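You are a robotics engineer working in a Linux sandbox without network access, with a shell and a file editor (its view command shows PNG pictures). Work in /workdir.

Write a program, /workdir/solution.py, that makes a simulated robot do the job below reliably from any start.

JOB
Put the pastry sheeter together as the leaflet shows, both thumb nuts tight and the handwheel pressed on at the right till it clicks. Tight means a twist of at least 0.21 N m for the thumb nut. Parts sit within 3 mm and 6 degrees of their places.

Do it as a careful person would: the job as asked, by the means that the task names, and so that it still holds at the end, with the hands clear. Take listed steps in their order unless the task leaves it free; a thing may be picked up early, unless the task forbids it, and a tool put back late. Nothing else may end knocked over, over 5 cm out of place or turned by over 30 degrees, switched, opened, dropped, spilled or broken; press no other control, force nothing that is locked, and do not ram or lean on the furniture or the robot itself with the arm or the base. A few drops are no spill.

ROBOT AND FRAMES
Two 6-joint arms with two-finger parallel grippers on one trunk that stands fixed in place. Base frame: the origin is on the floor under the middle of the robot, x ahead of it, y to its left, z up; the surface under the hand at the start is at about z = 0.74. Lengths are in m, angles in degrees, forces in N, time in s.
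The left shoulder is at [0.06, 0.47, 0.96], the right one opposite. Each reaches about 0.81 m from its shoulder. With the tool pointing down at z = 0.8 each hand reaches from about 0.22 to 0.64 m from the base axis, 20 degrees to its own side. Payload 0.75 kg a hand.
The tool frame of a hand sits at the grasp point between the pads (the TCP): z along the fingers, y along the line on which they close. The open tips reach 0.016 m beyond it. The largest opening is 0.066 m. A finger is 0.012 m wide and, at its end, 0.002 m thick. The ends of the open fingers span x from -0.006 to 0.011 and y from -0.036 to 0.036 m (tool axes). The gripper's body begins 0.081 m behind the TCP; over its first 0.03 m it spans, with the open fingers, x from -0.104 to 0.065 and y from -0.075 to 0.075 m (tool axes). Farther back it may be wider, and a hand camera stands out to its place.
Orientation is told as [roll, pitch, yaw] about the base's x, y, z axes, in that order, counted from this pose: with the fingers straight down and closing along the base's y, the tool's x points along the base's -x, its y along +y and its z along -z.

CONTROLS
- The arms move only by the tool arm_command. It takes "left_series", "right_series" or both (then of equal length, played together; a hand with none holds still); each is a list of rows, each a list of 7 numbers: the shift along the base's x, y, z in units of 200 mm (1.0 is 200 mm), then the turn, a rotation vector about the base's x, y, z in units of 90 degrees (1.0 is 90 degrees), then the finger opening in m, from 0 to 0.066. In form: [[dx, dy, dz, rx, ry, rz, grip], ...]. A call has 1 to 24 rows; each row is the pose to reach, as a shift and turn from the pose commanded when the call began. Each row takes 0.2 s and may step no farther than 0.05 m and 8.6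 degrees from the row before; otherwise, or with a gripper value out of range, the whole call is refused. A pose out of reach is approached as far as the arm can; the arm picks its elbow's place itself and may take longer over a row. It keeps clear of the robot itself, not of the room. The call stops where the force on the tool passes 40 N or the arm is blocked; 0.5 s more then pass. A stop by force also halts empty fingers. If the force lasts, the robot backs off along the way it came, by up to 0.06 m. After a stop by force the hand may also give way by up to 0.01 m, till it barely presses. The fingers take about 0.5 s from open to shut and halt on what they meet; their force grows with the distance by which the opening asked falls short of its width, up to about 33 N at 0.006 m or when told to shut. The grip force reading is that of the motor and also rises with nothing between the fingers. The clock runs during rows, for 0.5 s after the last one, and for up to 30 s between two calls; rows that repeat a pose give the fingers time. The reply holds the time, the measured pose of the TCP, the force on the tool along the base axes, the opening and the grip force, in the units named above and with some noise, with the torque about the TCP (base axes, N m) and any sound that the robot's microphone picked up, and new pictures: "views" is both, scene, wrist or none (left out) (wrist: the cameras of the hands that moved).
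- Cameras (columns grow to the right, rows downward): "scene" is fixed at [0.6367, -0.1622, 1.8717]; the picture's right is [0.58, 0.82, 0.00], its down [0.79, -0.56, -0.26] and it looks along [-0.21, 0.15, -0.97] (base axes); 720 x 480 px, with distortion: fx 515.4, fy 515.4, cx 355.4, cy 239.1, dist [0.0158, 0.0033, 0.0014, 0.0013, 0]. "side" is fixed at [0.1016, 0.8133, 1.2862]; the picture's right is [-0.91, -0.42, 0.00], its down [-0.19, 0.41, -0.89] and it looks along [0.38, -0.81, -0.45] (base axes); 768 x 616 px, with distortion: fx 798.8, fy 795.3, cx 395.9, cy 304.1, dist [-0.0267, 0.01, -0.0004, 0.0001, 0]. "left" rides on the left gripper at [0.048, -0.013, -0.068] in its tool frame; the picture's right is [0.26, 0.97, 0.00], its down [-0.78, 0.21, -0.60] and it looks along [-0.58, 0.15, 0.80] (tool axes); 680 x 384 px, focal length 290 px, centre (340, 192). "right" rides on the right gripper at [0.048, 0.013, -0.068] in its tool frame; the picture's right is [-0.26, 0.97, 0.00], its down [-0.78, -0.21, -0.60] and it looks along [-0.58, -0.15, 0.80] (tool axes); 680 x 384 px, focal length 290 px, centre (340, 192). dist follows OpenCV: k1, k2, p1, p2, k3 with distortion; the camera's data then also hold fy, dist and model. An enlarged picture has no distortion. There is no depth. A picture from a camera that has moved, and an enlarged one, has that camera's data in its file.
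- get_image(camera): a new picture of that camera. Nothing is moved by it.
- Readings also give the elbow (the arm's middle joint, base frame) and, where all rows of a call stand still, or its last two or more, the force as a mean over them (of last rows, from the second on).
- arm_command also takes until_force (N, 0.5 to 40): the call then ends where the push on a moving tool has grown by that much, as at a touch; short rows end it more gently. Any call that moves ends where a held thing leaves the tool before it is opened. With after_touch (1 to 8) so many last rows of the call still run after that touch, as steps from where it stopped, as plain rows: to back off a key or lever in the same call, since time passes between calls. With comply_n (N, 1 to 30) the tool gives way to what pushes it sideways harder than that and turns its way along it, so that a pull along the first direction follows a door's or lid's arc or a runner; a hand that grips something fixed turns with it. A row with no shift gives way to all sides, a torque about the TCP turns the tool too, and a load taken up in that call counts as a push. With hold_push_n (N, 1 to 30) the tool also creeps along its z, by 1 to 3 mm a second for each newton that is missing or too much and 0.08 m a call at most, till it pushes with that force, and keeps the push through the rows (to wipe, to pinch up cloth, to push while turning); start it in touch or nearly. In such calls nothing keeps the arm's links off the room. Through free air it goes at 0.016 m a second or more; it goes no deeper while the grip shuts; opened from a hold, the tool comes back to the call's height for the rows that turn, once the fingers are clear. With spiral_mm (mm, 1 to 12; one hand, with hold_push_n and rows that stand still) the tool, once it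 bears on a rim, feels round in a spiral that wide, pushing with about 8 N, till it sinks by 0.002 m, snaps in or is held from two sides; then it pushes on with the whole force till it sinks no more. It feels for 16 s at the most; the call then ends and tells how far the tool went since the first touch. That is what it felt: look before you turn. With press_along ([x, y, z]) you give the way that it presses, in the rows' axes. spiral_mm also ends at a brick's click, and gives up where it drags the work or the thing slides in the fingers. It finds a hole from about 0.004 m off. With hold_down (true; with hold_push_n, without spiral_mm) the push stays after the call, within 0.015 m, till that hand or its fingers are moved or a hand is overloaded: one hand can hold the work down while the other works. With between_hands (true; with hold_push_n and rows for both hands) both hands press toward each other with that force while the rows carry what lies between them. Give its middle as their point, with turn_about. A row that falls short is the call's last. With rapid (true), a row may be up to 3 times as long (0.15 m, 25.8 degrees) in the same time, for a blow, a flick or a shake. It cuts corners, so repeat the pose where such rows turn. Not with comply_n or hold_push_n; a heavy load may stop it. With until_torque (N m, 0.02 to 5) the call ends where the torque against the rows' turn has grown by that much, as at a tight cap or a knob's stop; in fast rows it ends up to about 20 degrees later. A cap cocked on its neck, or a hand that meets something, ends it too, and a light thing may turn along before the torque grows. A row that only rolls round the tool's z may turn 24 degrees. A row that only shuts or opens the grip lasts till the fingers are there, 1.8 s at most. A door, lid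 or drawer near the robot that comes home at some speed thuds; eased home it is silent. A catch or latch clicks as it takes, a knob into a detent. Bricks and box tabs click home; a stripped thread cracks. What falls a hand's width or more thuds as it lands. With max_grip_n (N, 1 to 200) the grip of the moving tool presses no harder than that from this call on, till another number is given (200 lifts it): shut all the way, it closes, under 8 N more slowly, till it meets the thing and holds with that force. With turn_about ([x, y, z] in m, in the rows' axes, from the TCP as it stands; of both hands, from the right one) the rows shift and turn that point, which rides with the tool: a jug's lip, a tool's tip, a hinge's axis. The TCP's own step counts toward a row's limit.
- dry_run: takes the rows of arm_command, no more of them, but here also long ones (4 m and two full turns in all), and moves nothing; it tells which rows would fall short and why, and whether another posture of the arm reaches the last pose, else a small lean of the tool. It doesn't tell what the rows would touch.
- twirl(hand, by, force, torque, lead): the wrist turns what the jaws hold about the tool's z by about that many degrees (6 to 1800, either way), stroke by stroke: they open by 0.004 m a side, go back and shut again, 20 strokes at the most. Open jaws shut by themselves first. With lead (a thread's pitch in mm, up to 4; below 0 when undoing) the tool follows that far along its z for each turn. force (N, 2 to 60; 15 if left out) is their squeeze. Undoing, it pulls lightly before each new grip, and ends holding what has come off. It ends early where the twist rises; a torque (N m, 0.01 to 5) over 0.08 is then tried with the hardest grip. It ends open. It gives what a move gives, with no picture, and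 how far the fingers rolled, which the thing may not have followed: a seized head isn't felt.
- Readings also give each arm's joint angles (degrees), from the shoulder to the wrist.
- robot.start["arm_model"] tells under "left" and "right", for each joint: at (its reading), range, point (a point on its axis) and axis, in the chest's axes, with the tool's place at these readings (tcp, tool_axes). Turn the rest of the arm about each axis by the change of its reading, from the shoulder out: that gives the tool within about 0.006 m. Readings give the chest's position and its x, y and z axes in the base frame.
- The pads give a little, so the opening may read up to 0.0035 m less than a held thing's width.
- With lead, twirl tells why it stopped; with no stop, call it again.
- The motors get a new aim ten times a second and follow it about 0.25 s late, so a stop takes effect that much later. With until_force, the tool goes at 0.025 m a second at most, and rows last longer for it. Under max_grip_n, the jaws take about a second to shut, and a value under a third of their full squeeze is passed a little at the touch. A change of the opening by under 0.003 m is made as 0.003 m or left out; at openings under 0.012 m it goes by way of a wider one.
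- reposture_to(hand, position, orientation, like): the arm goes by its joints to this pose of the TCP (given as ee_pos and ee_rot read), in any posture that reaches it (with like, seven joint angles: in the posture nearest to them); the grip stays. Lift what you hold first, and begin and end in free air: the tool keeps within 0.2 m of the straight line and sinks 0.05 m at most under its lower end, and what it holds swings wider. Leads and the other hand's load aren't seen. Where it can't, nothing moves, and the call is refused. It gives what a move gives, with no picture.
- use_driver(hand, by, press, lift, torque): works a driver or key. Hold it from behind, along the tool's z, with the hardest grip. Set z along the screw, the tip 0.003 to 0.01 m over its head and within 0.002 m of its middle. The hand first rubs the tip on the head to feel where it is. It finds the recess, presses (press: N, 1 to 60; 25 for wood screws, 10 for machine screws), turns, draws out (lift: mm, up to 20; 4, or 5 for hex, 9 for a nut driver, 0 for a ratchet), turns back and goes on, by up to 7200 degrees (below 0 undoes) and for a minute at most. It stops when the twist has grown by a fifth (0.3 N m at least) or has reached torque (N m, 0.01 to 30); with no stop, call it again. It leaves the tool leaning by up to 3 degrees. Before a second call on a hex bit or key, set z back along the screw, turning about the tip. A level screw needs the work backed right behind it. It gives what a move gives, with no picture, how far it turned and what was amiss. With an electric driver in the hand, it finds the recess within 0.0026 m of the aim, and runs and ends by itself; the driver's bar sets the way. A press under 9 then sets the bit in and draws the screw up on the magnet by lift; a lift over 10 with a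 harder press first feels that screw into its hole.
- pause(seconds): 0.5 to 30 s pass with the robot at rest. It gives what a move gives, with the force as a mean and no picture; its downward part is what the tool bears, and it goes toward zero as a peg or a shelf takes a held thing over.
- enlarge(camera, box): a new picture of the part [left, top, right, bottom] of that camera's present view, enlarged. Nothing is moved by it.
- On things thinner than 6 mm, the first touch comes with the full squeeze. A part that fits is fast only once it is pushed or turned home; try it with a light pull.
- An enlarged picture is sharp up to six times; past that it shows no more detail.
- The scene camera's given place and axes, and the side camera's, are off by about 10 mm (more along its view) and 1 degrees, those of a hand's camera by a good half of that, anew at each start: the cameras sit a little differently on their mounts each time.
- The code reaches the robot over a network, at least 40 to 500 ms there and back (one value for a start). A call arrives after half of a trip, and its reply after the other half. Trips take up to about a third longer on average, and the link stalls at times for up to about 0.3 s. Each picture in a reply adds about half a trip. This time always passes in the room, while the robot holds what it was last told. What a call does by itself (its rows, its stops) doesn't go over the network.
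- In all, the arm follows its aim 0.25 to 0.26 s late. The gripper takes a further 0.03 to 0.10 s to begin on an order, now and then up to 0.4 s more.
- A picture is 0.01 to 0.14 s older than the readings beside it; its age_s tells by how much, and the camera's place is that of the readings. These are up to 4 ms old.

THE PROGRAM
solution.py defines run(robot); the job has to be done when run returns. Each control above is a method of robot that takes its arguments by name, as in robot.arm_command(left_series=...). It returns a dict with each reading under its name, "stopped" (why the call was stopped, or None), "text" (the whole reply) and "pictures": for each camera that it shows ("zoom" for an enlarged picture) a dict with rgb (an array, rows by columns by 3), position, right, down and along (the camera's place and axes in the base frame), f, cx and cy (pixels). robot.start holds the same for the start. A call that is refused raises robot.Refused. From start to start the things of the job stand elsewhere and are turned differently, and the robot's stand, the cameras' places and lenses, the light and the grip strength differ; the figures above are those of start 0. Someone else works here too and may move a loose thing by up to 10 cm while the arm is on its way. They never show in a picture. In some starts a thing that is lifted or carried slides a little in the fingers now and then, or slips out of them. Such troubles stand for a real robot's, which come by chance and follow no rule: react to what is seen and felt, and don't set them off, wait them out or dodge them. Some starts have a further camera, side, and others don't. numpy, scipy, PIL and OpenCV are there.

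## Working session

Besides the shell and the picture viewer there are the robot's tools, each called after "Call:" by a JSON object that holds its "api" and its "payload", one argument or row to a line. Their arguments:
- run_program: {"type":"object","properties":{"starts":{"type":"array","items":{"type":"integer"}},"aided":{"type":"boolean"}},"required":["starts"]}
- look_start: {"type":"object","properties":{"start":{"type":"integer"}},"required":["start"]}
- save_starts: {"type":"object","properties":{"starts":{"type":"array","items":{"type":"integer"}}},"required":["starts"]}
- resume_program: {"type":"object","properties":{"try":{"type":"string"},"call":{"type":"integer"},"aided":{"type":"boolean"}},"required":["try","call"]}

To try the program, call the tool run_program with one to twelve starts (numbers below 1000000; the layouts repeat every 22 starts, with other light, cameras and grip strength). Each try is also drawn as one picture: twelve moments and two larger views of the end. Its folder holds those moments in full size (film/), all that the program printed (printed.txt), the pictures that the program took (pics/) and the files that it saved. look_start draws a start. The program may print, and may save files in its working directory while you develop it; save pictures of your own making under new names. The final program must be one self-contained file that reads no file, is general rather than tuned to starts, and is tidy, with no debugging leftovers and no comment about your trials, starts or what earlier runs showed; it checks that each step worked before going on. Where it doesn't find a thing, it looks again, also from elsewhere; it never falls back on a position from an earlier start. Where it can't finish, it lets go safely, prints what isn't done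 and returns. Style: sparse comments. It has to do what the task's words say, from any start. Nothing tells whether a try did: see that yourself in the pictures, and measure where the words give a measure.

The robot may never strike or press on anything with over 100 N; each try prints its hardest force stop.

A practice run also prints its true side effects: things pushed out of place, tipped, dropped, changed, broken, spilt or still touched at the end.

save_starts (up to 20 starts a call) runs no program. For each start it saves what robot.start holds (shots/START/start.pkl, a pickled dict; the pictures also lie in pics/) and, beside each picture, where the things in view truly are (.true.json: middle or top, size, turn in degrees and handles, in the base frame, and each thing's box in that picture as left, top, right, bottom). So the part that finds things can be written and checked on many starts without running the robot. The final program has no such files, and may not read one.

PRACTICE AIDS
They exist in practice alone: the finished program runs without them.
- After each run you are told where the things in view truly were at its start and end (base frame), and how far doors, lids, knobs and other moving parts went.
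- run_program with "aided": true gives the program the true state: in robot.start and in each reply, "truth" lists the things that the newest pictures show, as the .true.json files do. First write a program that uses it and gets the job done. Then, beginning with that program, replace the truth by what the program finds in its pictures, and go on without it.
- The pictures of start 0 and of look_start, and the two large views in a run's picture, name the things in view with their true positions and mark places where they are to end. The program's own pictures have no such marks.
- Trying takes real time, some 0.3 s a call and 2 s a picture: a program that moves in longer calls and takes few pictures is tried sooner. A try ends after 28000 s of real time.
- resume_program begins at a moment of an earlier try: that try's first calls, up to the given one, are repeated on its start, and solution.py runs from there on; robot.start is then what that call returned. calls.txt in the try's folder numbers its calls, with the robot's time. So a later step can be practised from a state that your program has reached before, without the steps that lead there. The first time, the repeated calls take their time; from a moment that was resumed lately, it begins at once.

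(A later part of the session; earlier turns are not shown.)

```bash
cd /workdir && ls -la . src dev runs && wc -l src/*.py dev/*.py
```

```text
.:
total 72
drwxr-xr-x  9 agent agent  4096 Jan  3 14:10 .
drwxr-xr-x 22 root  root   4096 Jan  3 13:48 ..
drwxr-xr-x  2 agent agent  4096 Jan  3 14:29 dev
drwxr-xr-x  2 agent agent  4096 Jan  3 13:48 pics
drwxr-xr-x 14 agent agent  4096 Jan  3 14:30 runs
-rw-r--r--  1 agent agent   883 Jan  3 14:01 sheet.py
drwxr-xr-x 42 agent agent  4096 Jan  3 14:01 shots
-rw-r--r--  1 agent agent 28586 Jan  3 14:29 solution.py
drwxr-xr-x  2 agent agent  4096 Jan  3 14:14 src
drwxr-xr-x  3 agent agent  4096 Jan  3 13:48 start0
drwxr-xr-x  2 agent agent  4096 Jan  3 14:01 v

dev:
total 176
drwxr-xr-x 2 agent agent  4096 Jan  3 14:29 .
drwxr-xr-x 9 agent agent  4096 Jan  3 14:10 ..
-rw-r--r-- 1 agent agent   645 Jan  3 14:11 cal_frame.py
-rw-r--r-- 1 agent agent  1173 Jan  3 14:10 core.py
-rw-r--r-- 1 agent agent  1638 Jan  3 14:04 ex0.py
-rw-r--r-- 1 agent agent  1570 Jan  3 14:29 ex1.py
-rw-r--r-- 1 agent agent   734 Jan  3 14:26 fing0.py
-rw-r--r-- 1 agent agent   753 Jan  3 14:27 fing1.py
-rw-r--r-- 1 agent agent  1534 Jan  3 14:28 fing2.py
-rw-r--r-- 1 agent agent   896 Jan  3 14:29 fr1.py
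-rw-r--r-- 1 agent agent   469 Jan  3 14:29 fr2.py
-rw-r--r-- 1 agent agent  2022 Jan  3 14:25 kin1.py
-rw-r--r-- 1 agent agent 42156 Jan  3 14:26 kin2.pkl
-rw-r--r-- 1 agent agent  1296 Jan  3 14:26 kin2.py
-rw-r--r-- 1 agent agent   225 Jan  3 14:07 lg.py
-rw-r--r-- 1 agent agent   792 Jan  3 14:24 loc1.py
-rw-r--r-- 1 agent agent  9857 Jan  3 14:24 loc1_0.pkl
-rw-r--r-- 1 agent agent  9857 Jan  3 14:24 loc1_1.pkl
-rw-r--r-- 1 agent agent  9857 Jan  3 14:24 loc1_12.pkl
-rw-r--r-- 1 agent agent  1082 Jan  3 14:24 o1.txt
-rw-r--r-- 1 agent agent  2195 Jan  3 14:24 o2.txt
-rw-r--r-- 1 agent agent  1045 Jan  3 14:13 p_frame.pkl
-rw-r--r-- 1 agent agent  6690 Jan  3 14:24 pm.py
-rw-r--r-- 1 agent agent  1817 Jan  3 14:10 pnp0.pkl
-rw-r--r-- 1 agent agent  3485 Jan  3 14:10 pnp0.py
-rw-r--r-- 1 agent agent  1851 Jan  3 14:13 pnp1.pkl
-rw-r--r-- 1 agent agent   290 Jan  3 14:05 truth.py

runs:
total 56
drwxr-xr-x 14 agent agent 4096 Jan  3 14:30 .
drwxr-xr-x  9 agent agent 4096 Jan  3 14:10 ..
drwxr-xr-x  4 agent agent 4096 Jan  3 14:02 003_start0
drwxr-xr-x  4 agent agent 4096 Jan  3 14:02 004_start0
drwxr-xr-x  4 agent agent 4096 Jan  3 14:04 005_start0
drwxr-xr-x  4 agent agent 4096 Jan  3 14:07 006_start0
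drwxr-xr-x  4 agent agent 4096 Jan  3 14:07 006_start1
drwxr-xr-x  4 agent agent 4096 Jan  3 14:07 006_start12
drwxr-xr-x  4 agent agent 4096 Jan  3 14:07 006_start4
drwxr-xr-x  4 agent agent 4096 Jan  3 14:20 007_start0
drwxr-xr-x  4 agent agent 4096 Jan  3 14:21 007_start1
drwxr-xr-x  4 agent agent 4096 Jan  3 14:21 007_start12
drwxr-xr-x  4 agent agent 4096 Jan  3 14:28 008_start0
drwxr-xr-x  4 agent agent 4096 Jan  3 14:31 009_start3

src:
total 40
drwxr-xr-x 2 agent agent  4096 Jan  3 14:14 .
drwxr-xr-x 9 agent agent  4096 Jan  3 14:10 ..
-rw-r--r-- 1 agent agent  2230 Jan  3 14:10 00_math.py
-rw-r--r-- 1 agent agent  7227 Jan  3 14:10 10_shape.py
-rw-r--r-- 1 agent agent 12077 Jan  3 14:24 20_vision.py
-rw-r--r-- 1 agent agent  4505 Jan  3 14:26 30_kin.py
   84 src/00_math.py
  154 src/10_shape.py
  251 src/20_vision.py
  110 src/30_kin.py
   12 dev/cal_frame.py
   21 dev/core.py
   31 dev/ex0.py
   28 dev/ex1.py
   13 dev/fing0.py
    9 dev/fing1.py
   26 dev/fing2.py
   17 dev/fr1.py
    6 dev/fr2.py
   28 dev/kin1.py
   24 dev/kin2.py
    5 dev/lg.py
   15 dev/loc1.py
  119 dev/pm.py
   45 dev/pnp0.py
    7 dev/truth.py
 1005 total
```

```bash
cd /workdir && cat src/00_math.py src/10_shape.py
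```

```text
"""Assembles the pastry sheeter.

Every part has a small CAD model whose edges are fitted to the pictures. The world
frame sits on the mat under the middle of the sheeter: x away from the robot, y to
the left, z up. Lengths are in metres, but shapes are drawn in millimetres.
"""
import itertools

import cv2
import numpy as np
from scipy.optimize import least_squares
from scipy.spatial import ConvexHull
from scipy.spatial.transform import Rotation

MM = 1e-3
DEG = np.pi / 180
X, Y, Z = np.eye(3)
norm = np.linalg.norm


def unit(v):
    v = np.asarray(v, float)
    return v / np.maximum(norm(v, axis=-1, keepdims=True), 1e-12)


def turn(vector):
    return cv2.Rodrigues(np.asarray(vector, float))[0]


def turn_vector(R):
    return Rotation.from_matrix(R).as_rotvec()


def pose(p=(0, 0, 0), R=None):
    T = np.eye(4)
    T[:3, 3] = p
    if R is not None:
        T[:3, :3] = R
    return T


def inv(T):
    return pose(-T[:3, :3].T @ T[:3, 3], T[:3, :3].T)


def apply(T, points):
    return np.asarray(points) @ T[:3, :3].T + T[:3, 3]


def moved(T, step, about=None):
    """T shifted by step[:3] and turned by step[3:], both in the outer frame's axes."""
    about = T[:3, 3] if about is None else about
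    R = turn(step[3:]) if len(step) > 3 else np.eye(3)
    return pose(about + R @ (T[:3, 3] - about) + step[:3], R @ T[:3, :3])


def offset(T, origin):
    """The step that takes origin to T."""
    return np.r_[T[:3, 3] - origin[:3, 3], turn_vector(T[:3, :3] @ origin[:3, :3].T)]


def blend(A, B, share):
    return moved(A, offset(B, A) * share)


def across(axis):
    a = unit(np.cross(axis, X if abs(axis[0]) < 0.7 else Y))
    return a, np.cross(axis, a)


def swing(a, b):
    """The shortest turn that takes direction a to direction b."""
    axis = np.cross(a, b)
    angle = np.arctan2(norm(axis), a @ b)
    return turn((unit(axis) if norm(axis) > 1e-9 else across(unit(a))[0]) * angle)


def stiffness(shift, angle, axes=None):
    """Information matrix of a pose known to these spreads along the given axes."""
    spread = np.r_[np.broadcast_to(shift, 3), np.broadcast_to(angle, 3)]
    B = np.kron(np.eye(2), np.eye(3) if axes is None else axes)
    return B @ np.diag(spread ** -2.0) @ B.T


# ---------------------------------------------------------------- shapes

class Shape:
    """A union of convex solids, with points sampled on its visible edges."""

    def __init__(self, spacing=0.7):
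        self.spacing = spacing * MM
        self.planes, self.corners, self.samples = [], [], []

    def solid(self, points):
        points = np.asarray(points, float) * MM
        hull = ConvexHull(points)
        planes = hull.equations
        _, first = np.unique(np.round(planes, 4) + 0.0, axis=0, return_index=True)
        self.planes.append(planes[first])
        self.corners.append(points[hull.vertices])
        return hull

    def _sample(self, P, tangent, n1, n2, radius, kind):
        n = len(P)
        columns = [P] + [np.broadcast_to(v, (n, 3)) for v in (tangent, n1, n2)]
        self.samples.append(np.column_stack(columns + [np.full(n, radius), np.full(n, kind)]))

    def _along(self, a, b, trim=0.0):
        length = norm(b - a) - 2 * trim
        n = max(1, round(length / self.spacing))
        return a + np.outer(trim + (np.arange(n) + 0.5) / n * length, unit(b - a))

    def hull(self, points, bevel=0.0):
        hull = self.solid(points)
        normals = hull.equations[:, :3]
        for i, (face, others) in enumerate(zip(hull.simplices, hull.neighbors)):
            for k, j in enumerate(others):
                if j > i and normals[i] @ normals[j] < 0.97:
                    a, b = hull.points[np.delete(face, k)]
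                    if norm(b - a) > (2 * bevel + 0.5) * MM:
                        self._sample(self._along(a, b, bevel * MM), unit(b - a),
                                     normals[i], normals[j], bevel * MM, 0)
        return self

    def box(self, x, y, z, bevel=0.0):
        return self.hull(list(itertools.product(x, y, z)), bevel)

    def prism(self, axis, ends, outline):
        return self.hull([np.insert(np.array(p, float), axis, e) for p in outline for e in ends])

    def ring(self, centre, axis, radius):
        a, b = across(axis)
        t = np.linspace(0, 2 * np.pi, max(12, round(2 * np.pi * radius * MM / self.spacing)), False)
        out = np.outer(np.cos(t), a) + np.outer(np.sin(t), b)
        self._sample((np.asarray(centre) + radius * out) * MM, np.cross(axis, out), axis, axis, 0, 1)
        return self

    def lathe(self, origin, axis, profile, rings=None, barrel=True):
        """A convex turned solid; profile lists (height, radius), rings its sharp corners."""
        a, b = across(axis)
        t = np.arange(12) * np.pi / 6
        out = np.outer(np.cos(t), a) + np.outer(np.sin(t), b)
        centres = [np.asarray(origin) + h * axis for h, _ in profile]
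        self.solid(np.vstack([c + r * out for c, (_, r) in zip(centres, profile)]))
        for i in range(len(profile)) if rings is None else rings:
            self.ring(centres[i], axis, profile[i][1])
        for i in range(len(profile) - 1):
            if barrel and profile[i][1] == profile[i + 1][1]:
                self._sample(self._along(centres[i] * MM, centres[i + 1] * MM), axis, a, b,
                             profile[i][1] * MM, 2)
        return self

    def done(self):
        most = max(len(p) for p in self.planes)
        self.faces = np.array([np.vstack([p] + [p[:1]] * (most - len(p))) for p in self.planes])
        self.low = np.array([c.min(0) for c in self.corners])
        self.high = np.array([c.max(0) for c in self.corners])
        self.vertices = np.vstack(self.corners)
        self.centre = (self.low.min(0) + self.high.max(0)) / 2
        self.radius = norm(self.vertices - self.centre, axis=1).max()
        self.edges = np.zeros((0, 14))
        if self.samples:
            edges = np.vstack(self.samples)
            self.edges = edges[(edges[:, 13] > 0) | self._creased(edges)]
        self.rank = np.arange(len(self.edges)) * 0.618034 % 1
        return self

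    def _creased(self, edges):
        """False for seams, where solids meet flush, and for buried edges."""
        P, a = edges[:, :3], edges[:, 6:9]
        b = np.cross(edges[:, 3:6], a)
        inside = sum(self.distance(P + 0.15 * MM * (np.cos(t) * a + np.sin(t) * b)) < 0
                     for t in (np.arange(16) + 0.5) * np.pi / 8)
        return (inside != 8) & (inside < 15)

    def distance(self, P):
        """Signed distance of points from the shape, a little short near its corners."""
        best = np.full(len(P), 1.0)
        for planes in self.planes:
            best = np.minimum(best, (P @ planes[:, :3].T + planes[:, 3]).max(1))
        return best

    def hides(self, eye, P, margin):
        """Which points the shape, grown by margin, covers as seen from eye."""
        hidden = np.zeros(len(P), bool)
        rays = P - eye
        length = norm(rays, axis=1)
        centres, radii = (self.low + self.high) / 2 - eye, norm(self.high - self.low, axis=1) / 2
        ahead = (rays / length[:, None]) @ centres.T
        miss = (centres ** 2).sum(1) - ahead ** 2
        point, solid = np.nonzero((miss < (radii + 2 * abs(margin)) ** 2)
                                  & (ahead - radii < length[:, None]))
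        if len(point):
            faces = self.faces[solid]
            slope = np.einsum('nkj,nj->nk', faces[..., :3], rays[point])
            slope[np.abs(slope) < 1e-12] = 1e-12
            t = -(faces[..., :3] @ eye + faces[..., 3] - margin) / slope
            enter = np.where(slope < 0, t, 0).max(1)
            leave = np.where(slope > 0, t, 1).min(1)
            hidden[point[(enter < leave) & (enter < 1 - 2.5 * max(margin, 0) / length[point])]] = True
        return hidden

    def outline(self, eye, share=1.0):
        """Edge points as they appear from eye: place, direction, and a point to test for cover."""
        e = self.edges[self.rank < share] if share < 1 else self.edges
        sharp = e[e[:, 13] == 0]
        P, t, n1, n2, r = sharp[:, :3], sharp[:, 3:6], sharp[:, 6:9], sharp[:, 9:12], sharp[:, 12:13]
        sight = unit(eye - P)
        f1, f2 = (n1 * sight).sum(1), (n2 * sight).sum(1)
        ridge = (n1 + n2) / (1 + (n1 * n2).sum(1))[:, None]
        side = unit(np.cross(t, sight))
        side *= np.sign((side * ridge).sum(1))[:, None]
        seen = P + r * (np.where((f1 * f2 < 0)[:, None], side, unit(ridge)) - ridge)
        front = np.maximum(f1, f2) > 0
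        rings, barrels = e[e[:, 13] == 1], e[e[:, 13] == 2]
        side = unit(np.cross(barrels[:, 3:6], eye - barrels[:, :3])) * barrels[:, 12:13]
        rest = [rings[:, :3], barrels[:, :3] + side, barrels[:, :3] - side]
        return (np.vstack([seen[front]] + rest),
                np.vstack([t[front], rings[:, 3:6], barrels[:, 3:6], barrels[:, 3:6]]),
                np.vstack([P[front]] + rest))


class Body:
    def __init__(self, shape, T, name='', margin=0.7 * MM):
        self.shape, self.T, self.name, self.margin = shape, T, name, margin

    @property
    def centre(self):
        return apply(self.T, self.shape.centre)

    def hides(self, eye, P, margin=None):
        back = inv(self.T)
        return self.shape.hides(apply(back, eye), apply(back, P), self.margin if margin is None else margin)

    def distance(self, P):
        return self.shape.distance(apply(inv(self.T), P))
```

```bash
cd /workdir && cat src/20_vision.py src/30_kin.py
```

```text
# ---------------------------------------------------------------- pictures and edge fitting

class View:
    """One picture as a pinhole image."""

    def __init__(self, picture):
        self.rgb, self.f = picture['rgb'], float(picture['f'])
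        self.c = np.array([picture['cx'], picture['cy']], float)
        self.size = np.array(self.rgb.shape[1::-1])
        if picture.get('dist') is not None:
            lens = np.array([[self.f, 0, self.c[0]], [0, picture['fy'], self.c[1]], [0, 0, 1]])
            ideal = np.array([[self.f, 0, self.c[0]], [0, self.f, self.c[1]], [0, 0, 1]])
            self.rgb = cv2.undistort(self.rgb, lens, np.asarray(picture['dist'], float), None, ideal)
        self.c -= 0.5
        self._levels, self._closeness = [], {}

    def level(self, k):
        if not self._levels:
            lifted = (self.rgb.astype(np.float32) + 12) ** 0.55 * 12
            self._levels = [cv2.GaussianBlur(lifted, (0, 0), 0.7)]
        while len(self._levels) <= k:
            self._levels.append(cv2.pyrDown(self._levels[-1]))
        return self._levels[k]

    def project(self, C):
        return C[..., :2] / np.maximum(C[..., 2:], 1e-4) * self.f + self.c

    def rays(self, uv):
        uv = np.asarray(uv, float)
        return np.concatenate([(uv - self.c) / self.f, np.ones(uv.shape[:-1] + (1,))], -1)

    def contains(self, uv, border=3):
        return ((uv > border) & (uv < self.size - 1 - border)).all(-1)

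    def closeness(self, k):
        """For eight directions, how near each pixel of pyramid level k is to such an edge."""
        if k not in self._closeness:
            image = self.level(k)
            gx, gy = (cv2.Sobel(image, cv2.CV_32F, *d, scale=0.125) for d in ((1, 0), (0, 1)))
            xx, yy, xy = (gx * gx).sum(2), (gy * gy).sum(2), (gx * gy).sum(2)
            angle, size = 0.5 * np.arctan2(2 * xy, xx - yy), np.sqrt(xx + yy)
            dx, dy = ((size * trig(angle) * 50).astype(np.int16) for trig in (np.cos, np.sin))
            floor = max(2.2, 2.8 * np.median(size)) * 50
            edge = cv2.Canny(dx, dy, floor, 1.6 * floor, L2gradient=True) > 0
            maps = []
            for b in range(8):
                along = edge & (np.abs((angle - b * np.pi / 8 + np.pi / 2) % np.pi - np.pi / 2) < 0.33)
                gap = cv2.distanceTransform((~along).astype(np.uint8), cv2.DIST_L2, 3)
                maps.append(np.pad(1 / (1 + (np.minimum(gap, 50) / 1.8) ** 2), 1, constant_values=0.15))
            self._closeness[k] = np.array(maps, np.float32)
        return self._closeness[k]

    def agreement(self, uv, tangent, k):
        """Mean closeness to image edges over the last axis of points with these directions."""
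        maps = self.closeness(k)
        b = np.round(np.arctan2(-tangent[..., 0], tangent[..., 1]) * 8 / np.pi).astype(int) % 8
        at = np.clip(uv / 2 ** k + 1.5, 0, np.array(maps.shape[:0:-1]) - 1).astype(int)
        return maps[b, at[..., 1], at[..., 0]].mean(-1)

    def edges_near(self, uv, normal, reach):
        """The strongest edges across each point: offsets in pixels and weights from 0 to 1."""
        k = int(np.clip(np.ceil(np.log2(max(np.median(reach), 1) / 9)), 0, 4))
        scale = 2.0 ** k
        half = int(np.clip(np.ceil(reach.max() / scale), 3, 16)) + 2
        out = np.arange(-half, half + 1)
        tangent = normal[:, ::-1] * [-1, 1]
        at = (uv[:, None, None] / scale + out[None, :, None, None] * normal[:, None, None]
              + np.array([-2.6, -1.3, 0, 1.3, 2.6])[None, None, :, None] * tangent[:, None, None])
        patch = cv2.remap(self.level(k), at.reshape(len(uv), -1, 2).astype(np.float32), None,
                          cv2.INTER_LINEAR, borderMode=cv2.BORDER_REPLICATE).reshape(len(uv), -1, 5, 3)
        middle = patch.mean(2)
        cross = ((middle[:, 2:] - middle[:, :-2]) ** 2).sum(2) / 4
        lengthwise = ((patch[:, 1:-1, 3:].sum(2) - patch[:, 1:-1, :2].sum(2)) ** 2).sum(2) / 61
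        s = np.sqrt(cross)
        a, b, c = s[:, :-2], s[:, 1:-1], s[:, 2:]
        power = np.maximum(cross - 4 * lengthwise - 1.0, 0)[:, 1:-1]
        place = (out[2:-2] + 0.5 * (a - c) / np.minimum(a - 2 * b + c, -1e-6)) * scale
        weight = np.where((b > a) & (b >= c) & (np.abs(place) <= reach[:, None] + scale),
                          power / (power + 9) * (1 + 0.25 * np.log1p(power / 100)) / 1.5, 0)
        best = np.argsort(-weight, 1)[:, :4]
        return np.take_along_axis(np.clip(place, -1e3, 1e3), best, 1), np.take_along_axis(weight, best, 1)


class Shot:
    """Pictures taken from one camera pose T, with whatever rides along with the camera."""

    def __init__(self, T, views=(), riders=()):
        self.T, self.views, self.riders = T, list(views), list(riders)

    def covers(self):
        return [Body(b.shape, self.T @ b.T, b.name, b.margin) for b in self.riders]

    def visible(self, view, body, others, gap=6.0):
        """Points on the body's edges that this view shows, about gap pixels apart."""
        eye, back = self.T[:3, 3], inv(self.T)
        local = apply(inv(body.T), eye)
        near = max(norm(local - body.shape.centre) - 0.6 * body.shape.radius, 0.06)
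        P, t, probe = body.shape.outline(local, body.shape.spacing * view.f / near / gap)
        C = apply(back @ body.T, P)
        uv = view.project(C)
        keep = (C[:, 2] > 0.02) & view.contains(uv)
        for other in self.views:
            if other.f > 1.4 * view.f:
                keep &= ~other.contains(other.project(C), 12)
        t = t @ body.T[:3, :3].T
        P = apply(body.T, P)
        keep &= np.abs((unit(P - eye) * t).sum(1)) < 0.97
        P, t, probe = P[keep], t[keep], probe[keep]
        keep = ~body.shape.hides(local, probe, -0.06 * MM)
        P, t = P[keep], t[keep]
        for other in list(others) + self.covers():
            if other is not body and len(P):
                keep = ~other.hides(eye, P)
                P, t = P[keep], t[keep]
        return P, t


class Matches:
    """Model points of one view and body with the image edges found beside them."""

    def __init__(self, shot, view, body, P, t, reach):
        self.shot, self.view, self.body = shot, view, body
        self.local = apply(inv(body.T), P)
        back = inv(shot.T)
        C = apply(back, P)
        self.uv = view.project(C)
        tangent = unit(view.project(apply(back, P + 1e-4 * t)) - self.uv)
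        self.normal = tangent[:, ::-1] * [1, -1]
        self.pixel = C[:, 2] / view.f
        self.reach = np.maximum(reach / self.pixel, 2.5)
        self.found, self.weight = view.edges_near(self.uv, self.normal, self.reach)

    def residuals(self):
        """World points, offsets to the found edges, and pixels per metre of point motion."""
        P = apply(self.body.T, self.local)
        C = apply(inv(self.shot.T), P)
        shift = ((self.view.project(C) - self.uv) * self.normal).sum(1)
        g = np.column_stack([self.normal, -(self.normal * C[:, :2]).sum(1) / C[:, 2]])
        return P, self.found - shift[:, None], g @ self.shot.T[:3, :3].T * (self.view.f / C[:, 2:])

    def support(self, slack=0.2 * MM):
        _, r, _ = self.residuals()
        spread = np.hypot(0.9, slack / self.pixel)[:, None]
        return (np.minimum(self.weight * 1.7, 1) * np.exp(-0.5 * (r / spread) ** 2)).max(1)


def match(shots, bodies, others, reach, gap=6.0):
    found = []
    for shot in shots:
        for view in shot.views:
            for body in bodies:
                P, t = shot.visible(view, body, others, gap)
                if len(P):
                    found.append(Matches(shot, view, body, P, t, reach))
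    return found


class Fit:
    """Quality of a pose: the share of edge points confirmed, their number and the pose's information."""

    def __init__(self, T, matches, information):
        support = np.concatenate([m.support() for m in matches] + [np.zeros(0)])
        self.T, self.count, self.information = T, len(support), information
        self.score = support.sum() / (len(support) + 10)

    def spread(self, point):
        """Largest standard error of the place of a point that moves with the pose."""
        arm = point - self.T[:3, 3]
        J = np.hstack([np.eye(3), np.cross(np.eye(3), arm).T])
        return np.sqrt(np.linalg.eigvalsh(J @ np.linalg.solve(self.information, J.T))[-1])


def fit(free, shots, bodies, others, reach, prior, centre=None, gap=6.0):
    """Moves free, a shot or a body, until the bodies' edges lie on those in the pictures.

    reach is how far off they may be at first; prior ties the pose to centre."""
    centre = free.T.copy() if centre is None else centre
    sign = -1 if isinstance(free, Shot) else 1
    reaches = [reach]
    while reaches[-1] > 0.7 * MM:
        reaches.append(max(reaches[-1] / 2.2, 0.6 * MM))
    matches, H = [], prior
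    for reach in reaches:
        matches = match(shots, bodies, others, reach, gap if reach < 2 * MM else 1.6 * gap)
        for tight in (0.55, 0.45, 0.35, 0.3, 0.25):
            H, b = prior.copy(), prior @ offset(centre, free.T)
            for m in matches:
                P, r, g = m.residuals()
                spread = np.maximum(m.reach * tight, 0.8)[:, None]
                w = m.weight * np.exp(-0.5 * (r / spread) ** 2)
                w /= w.sum(1, keepdims=True) + 0.12
                w /= 2 + (0.25 * MM / m.pixel[:, None]) ** 2 + 0.3 * spread ** 2
                J = sign * np.hstack([g, np.cross(P - free.T[:3, 3], g)])
                H += J.T @ (J * w.sum(1)[:, None])
                b += J.T @ (w * r).sum(1)
            free.T = moved(free.T, 1.2 * np.linalg.solve(H, b))
    return Fit(free.T.copy(), matches, H)


def scatter(information, count):
    """Pose steps spread over what the information allows, the first of them zero."""
    steps = np.random.default_rng(1).normal(size=(count, 6))
    steps[0] = 0
    return steps @ np.linalg.cholesky(np.linalg.inv(information)).T


def search(free, shots, bodies, others, prior, grain, count=2500, keep=4):
    """Like fit, but first tries many poses that prior allows; grain is their finest detail."""
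    centre, steps = free.T.copy(), scatter(prior, count)
    sign = -1 if isinstance(free, Shot) else 1
    seen = []
    for shot in shots:
        for view in shot.views:
            parts = [shot.visible(view, body, others, 8) for body in bodies]
            P, t = (np.vstack([p[i] for p in parts]) for i in (0, 1))
            if len(P) > 8:
                some = np.linspace(0, len(P) - 1, min(len(P), 220)).astype(int)
                seen.append((view, inv(shot.T), P[some], t[some], len(P)))

    def rate(steps, grain):
        R = Rotation.from_rotvec(sign * steps[:, 3:]).as_matrix()
        total = np.zeros(len(steps))
        for view, back, P, t, weight in seen:
            M = back[:3, :3] @ R
            C = (P - centre[:3, 3]) @ M.transpose(0, 2, 1) \
                + apply(back, centre[:3, 3] + sign * steps[:, :3])[:, None]
            uv = view.project(C)
            k = int(np.clip(np.round(np.log2(grain * view.f / max(np.median(C[0, :, 2]), 0.02) / 2)), 0, 3))
            total += weight * view.agreement(uv, view.project(C[0] + 1e-4 * t @ M[0].T) - uv[0], k)
        return total / max(sum(s[-1] for s in seen), 1) - 0.002 * ((steps @ prior) * steps).sum(1)

    seeds = steps[np.argsort(-rate(steps, 2 * grain))[:3 * keep]]
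    for shrink in (0.35, 0.15):
        near = seeds[:, None] + steps[None, :count // 12] * shrink
        rates = rate(near.reshape(-1, 6), grain).reshape(len(seeds), -1)
        seeds = near[np.arange(len(seeds)), rates.argmax(1)]
    fits = []
    for step in [steps[0], *seeds[np.argsort(-rates.max(1))[:keep]]]:
        free.T = moved(centre, step)
        fits.append(fit(free, shots, bodies, others, 1.5 * grain, prior, centre))
    best = max(fits, key=lambda f: f.score)
    free.T = best.T.copy()
    return best


def camera_pose(picture):
    axes = np.column_stack([picture[k] for k in ('right', 'down', 'along')])
    u, _, vt = np.linalg.svd(axes)
    return pose(picture['position'], u @ vt)


# ---------------------------------------------------------------- arm kinematics

DOWN = np.diag([-1.0, 1.0, -1.0])
JOINTS = [0, 1, 3, 4, 5, 6]


def read_pose(reply, side):
    R = Rotation.from_euler('xyz', reply[side + '_ee_rot'], degrees=True).as_matrix()
    return pose(reply[side + '_ee_pos'], R @ DOWN)


class Chain:
    """The joints of one arm as the motors read them, in the base frame."""

    def __init__(self, start, side):
        model = start['arm_model'][side]
        chest = np.array(start['chest position'])
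        self.rest = np.array(model['at'])[JOINTS] * DEG
        self.range = np.array(model['range'])[JOINTS] * DEG
        self.points = np.array(model['point'])[JOINTS] + chest
        self.axes = unit(np.array(model['axis'])[JOINTS])
        u, _, vt = np.linalg.svd(np.array(model['tool_axes']).T)
        self.tool = pose(model['tcp'] + chest, u @ vt)

    def forward(self, q):
        """The tool's pose, and a point on and the direction of each joint's axis."""
        R, p = np.eye(3), np.zeros(3)
        points, axes = np.empty((6, 3)), np.empty((6, 3))
        for i in range(6):
            points[i], axes[i] = R @ self.points[i] + p, R @ self.axes[i]
            R = turn(axes[i] * (q[i] - self.rest[i])) @ R
            p = points[i] - R @ self.points[i]
        return pose(p, R) @ self.tool, points, axes

    def jacobian(self, q):
        T, points, axes = self.forward(q)
        return T, np.hstack([np.cross(axes, T[:3, 3] - points), axes]).T

    def solve(self, T, q):
        """Joint angles near q that reach T, or None."""
        q = np.array(q, float)
        for _ in range(25):
            at, J = self.jacobian(q)
            error = np.r_[T[:3, 3] - at[:3, 3], cv2.Rodrigues(T[:3, :3] @ at[:3, :3].T)[0].ravel()]
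            if norm(error) < 2e-4:
                return q
            step = np.linalg.solve(J.T @ J + 2e-5 * np.eye(6), J.T @ error)
            q += step * min(1, 0.5 / np.abs(step).max())
        return None

    def slack(self, q):
        """How far the nearest joint is from its limit."""
        return np.minimum(q - self.range[:, 0], self.range[:, 1] - q).min()


class Calibration:
    """Maps an arm's readings to the world: a base pose, joint offsets and the camera's mount."""

    SPREAD = np.r_[0.03, 0.03, 0.004, np.array([0.4, 0.4, 2.0]) * DEG,
                   np.full(6, 2 * DEG), np.full(3, 0.004), np.full(3, 0.6 * DEG)]

    def __init__(self, chain, base, mount):
        self.chain, self.base0, self.mount0 = chain, base, mount
        self.sightings = []
        self.covariance = np.diag(self.SPREAD ** 2)
        self._use(np.zeros(18))

    def _use(self, x):
        self.x, self.bias = x, x[6:12]
        self.base, self.mount = moved(self.base0, x[:6], np.zeros(3)), moved(self.mount0, x[12:])

    def tool(self, q):
        return self.base @ self.chain.forward(q + self.bias)[0]

    def camera(self, q):
        return self.tool(q) @ self.mount

    def joints(self, T, q):
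        """The readings near q at which the tool truly is at T, or None."""
        q = self.chain.solve(inv(self.base) @ T, q + self.bias)
        return None if q is None else q - self.bias

    def _slopes(self, q):
        T, points, axes = self.chain.forward(q + self.bias)
        T, points, axes = self.base @ T, apply(self.base, points), axes @ self.base[:3, :3].T
        C = T @ self.mount
        base = np.eye(6)
        base[:3, 3:] = np.cross(np.eye(3), C[:3, 3] - self.x[:3]).T
        joints = np.hstack([np.cross(axes, C[:3, 3] - points), axes]).T
        return C, np.hstack([base, joints, np.kron(np.eye(2), T[:3, :3])])

    def doubt(self, q):
        """Covariance of the camera's predicted pose."""
        J = self._slopes(q)[1]
        return J @ self.covariance @ J.T + np.diag(np.repeat([0.4 * MM, 0.06 * DEG], 3) ** 2)

    def learn(self, q, located):
        floor = np.diag(np.repeat([0.3 * MM, 0.04 * DEG], 3) ** 2)
        self.sightings.append((q, located.T, np.linalg.inv(4 * np.linalg.inv(located.information) + floor)))
        for _ in range(3):
            H, b = np.diag(self.SPREAD ** -2.0), -self.x / self.SPREAD ** 2
            for q, T, W in self.sightings:
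                C, J = self._slopes(q)
                r = offset(T, C)
                W = W / (1 + r @ W @ r / 100) if len(self.sightings) > 6 else W
                H, b = H + J.T @ W @ J, b + J.T @ W @ r
            self.covariance = np.linalg.inv(H)
            self._use(self.x + self.covariance @ b)
```

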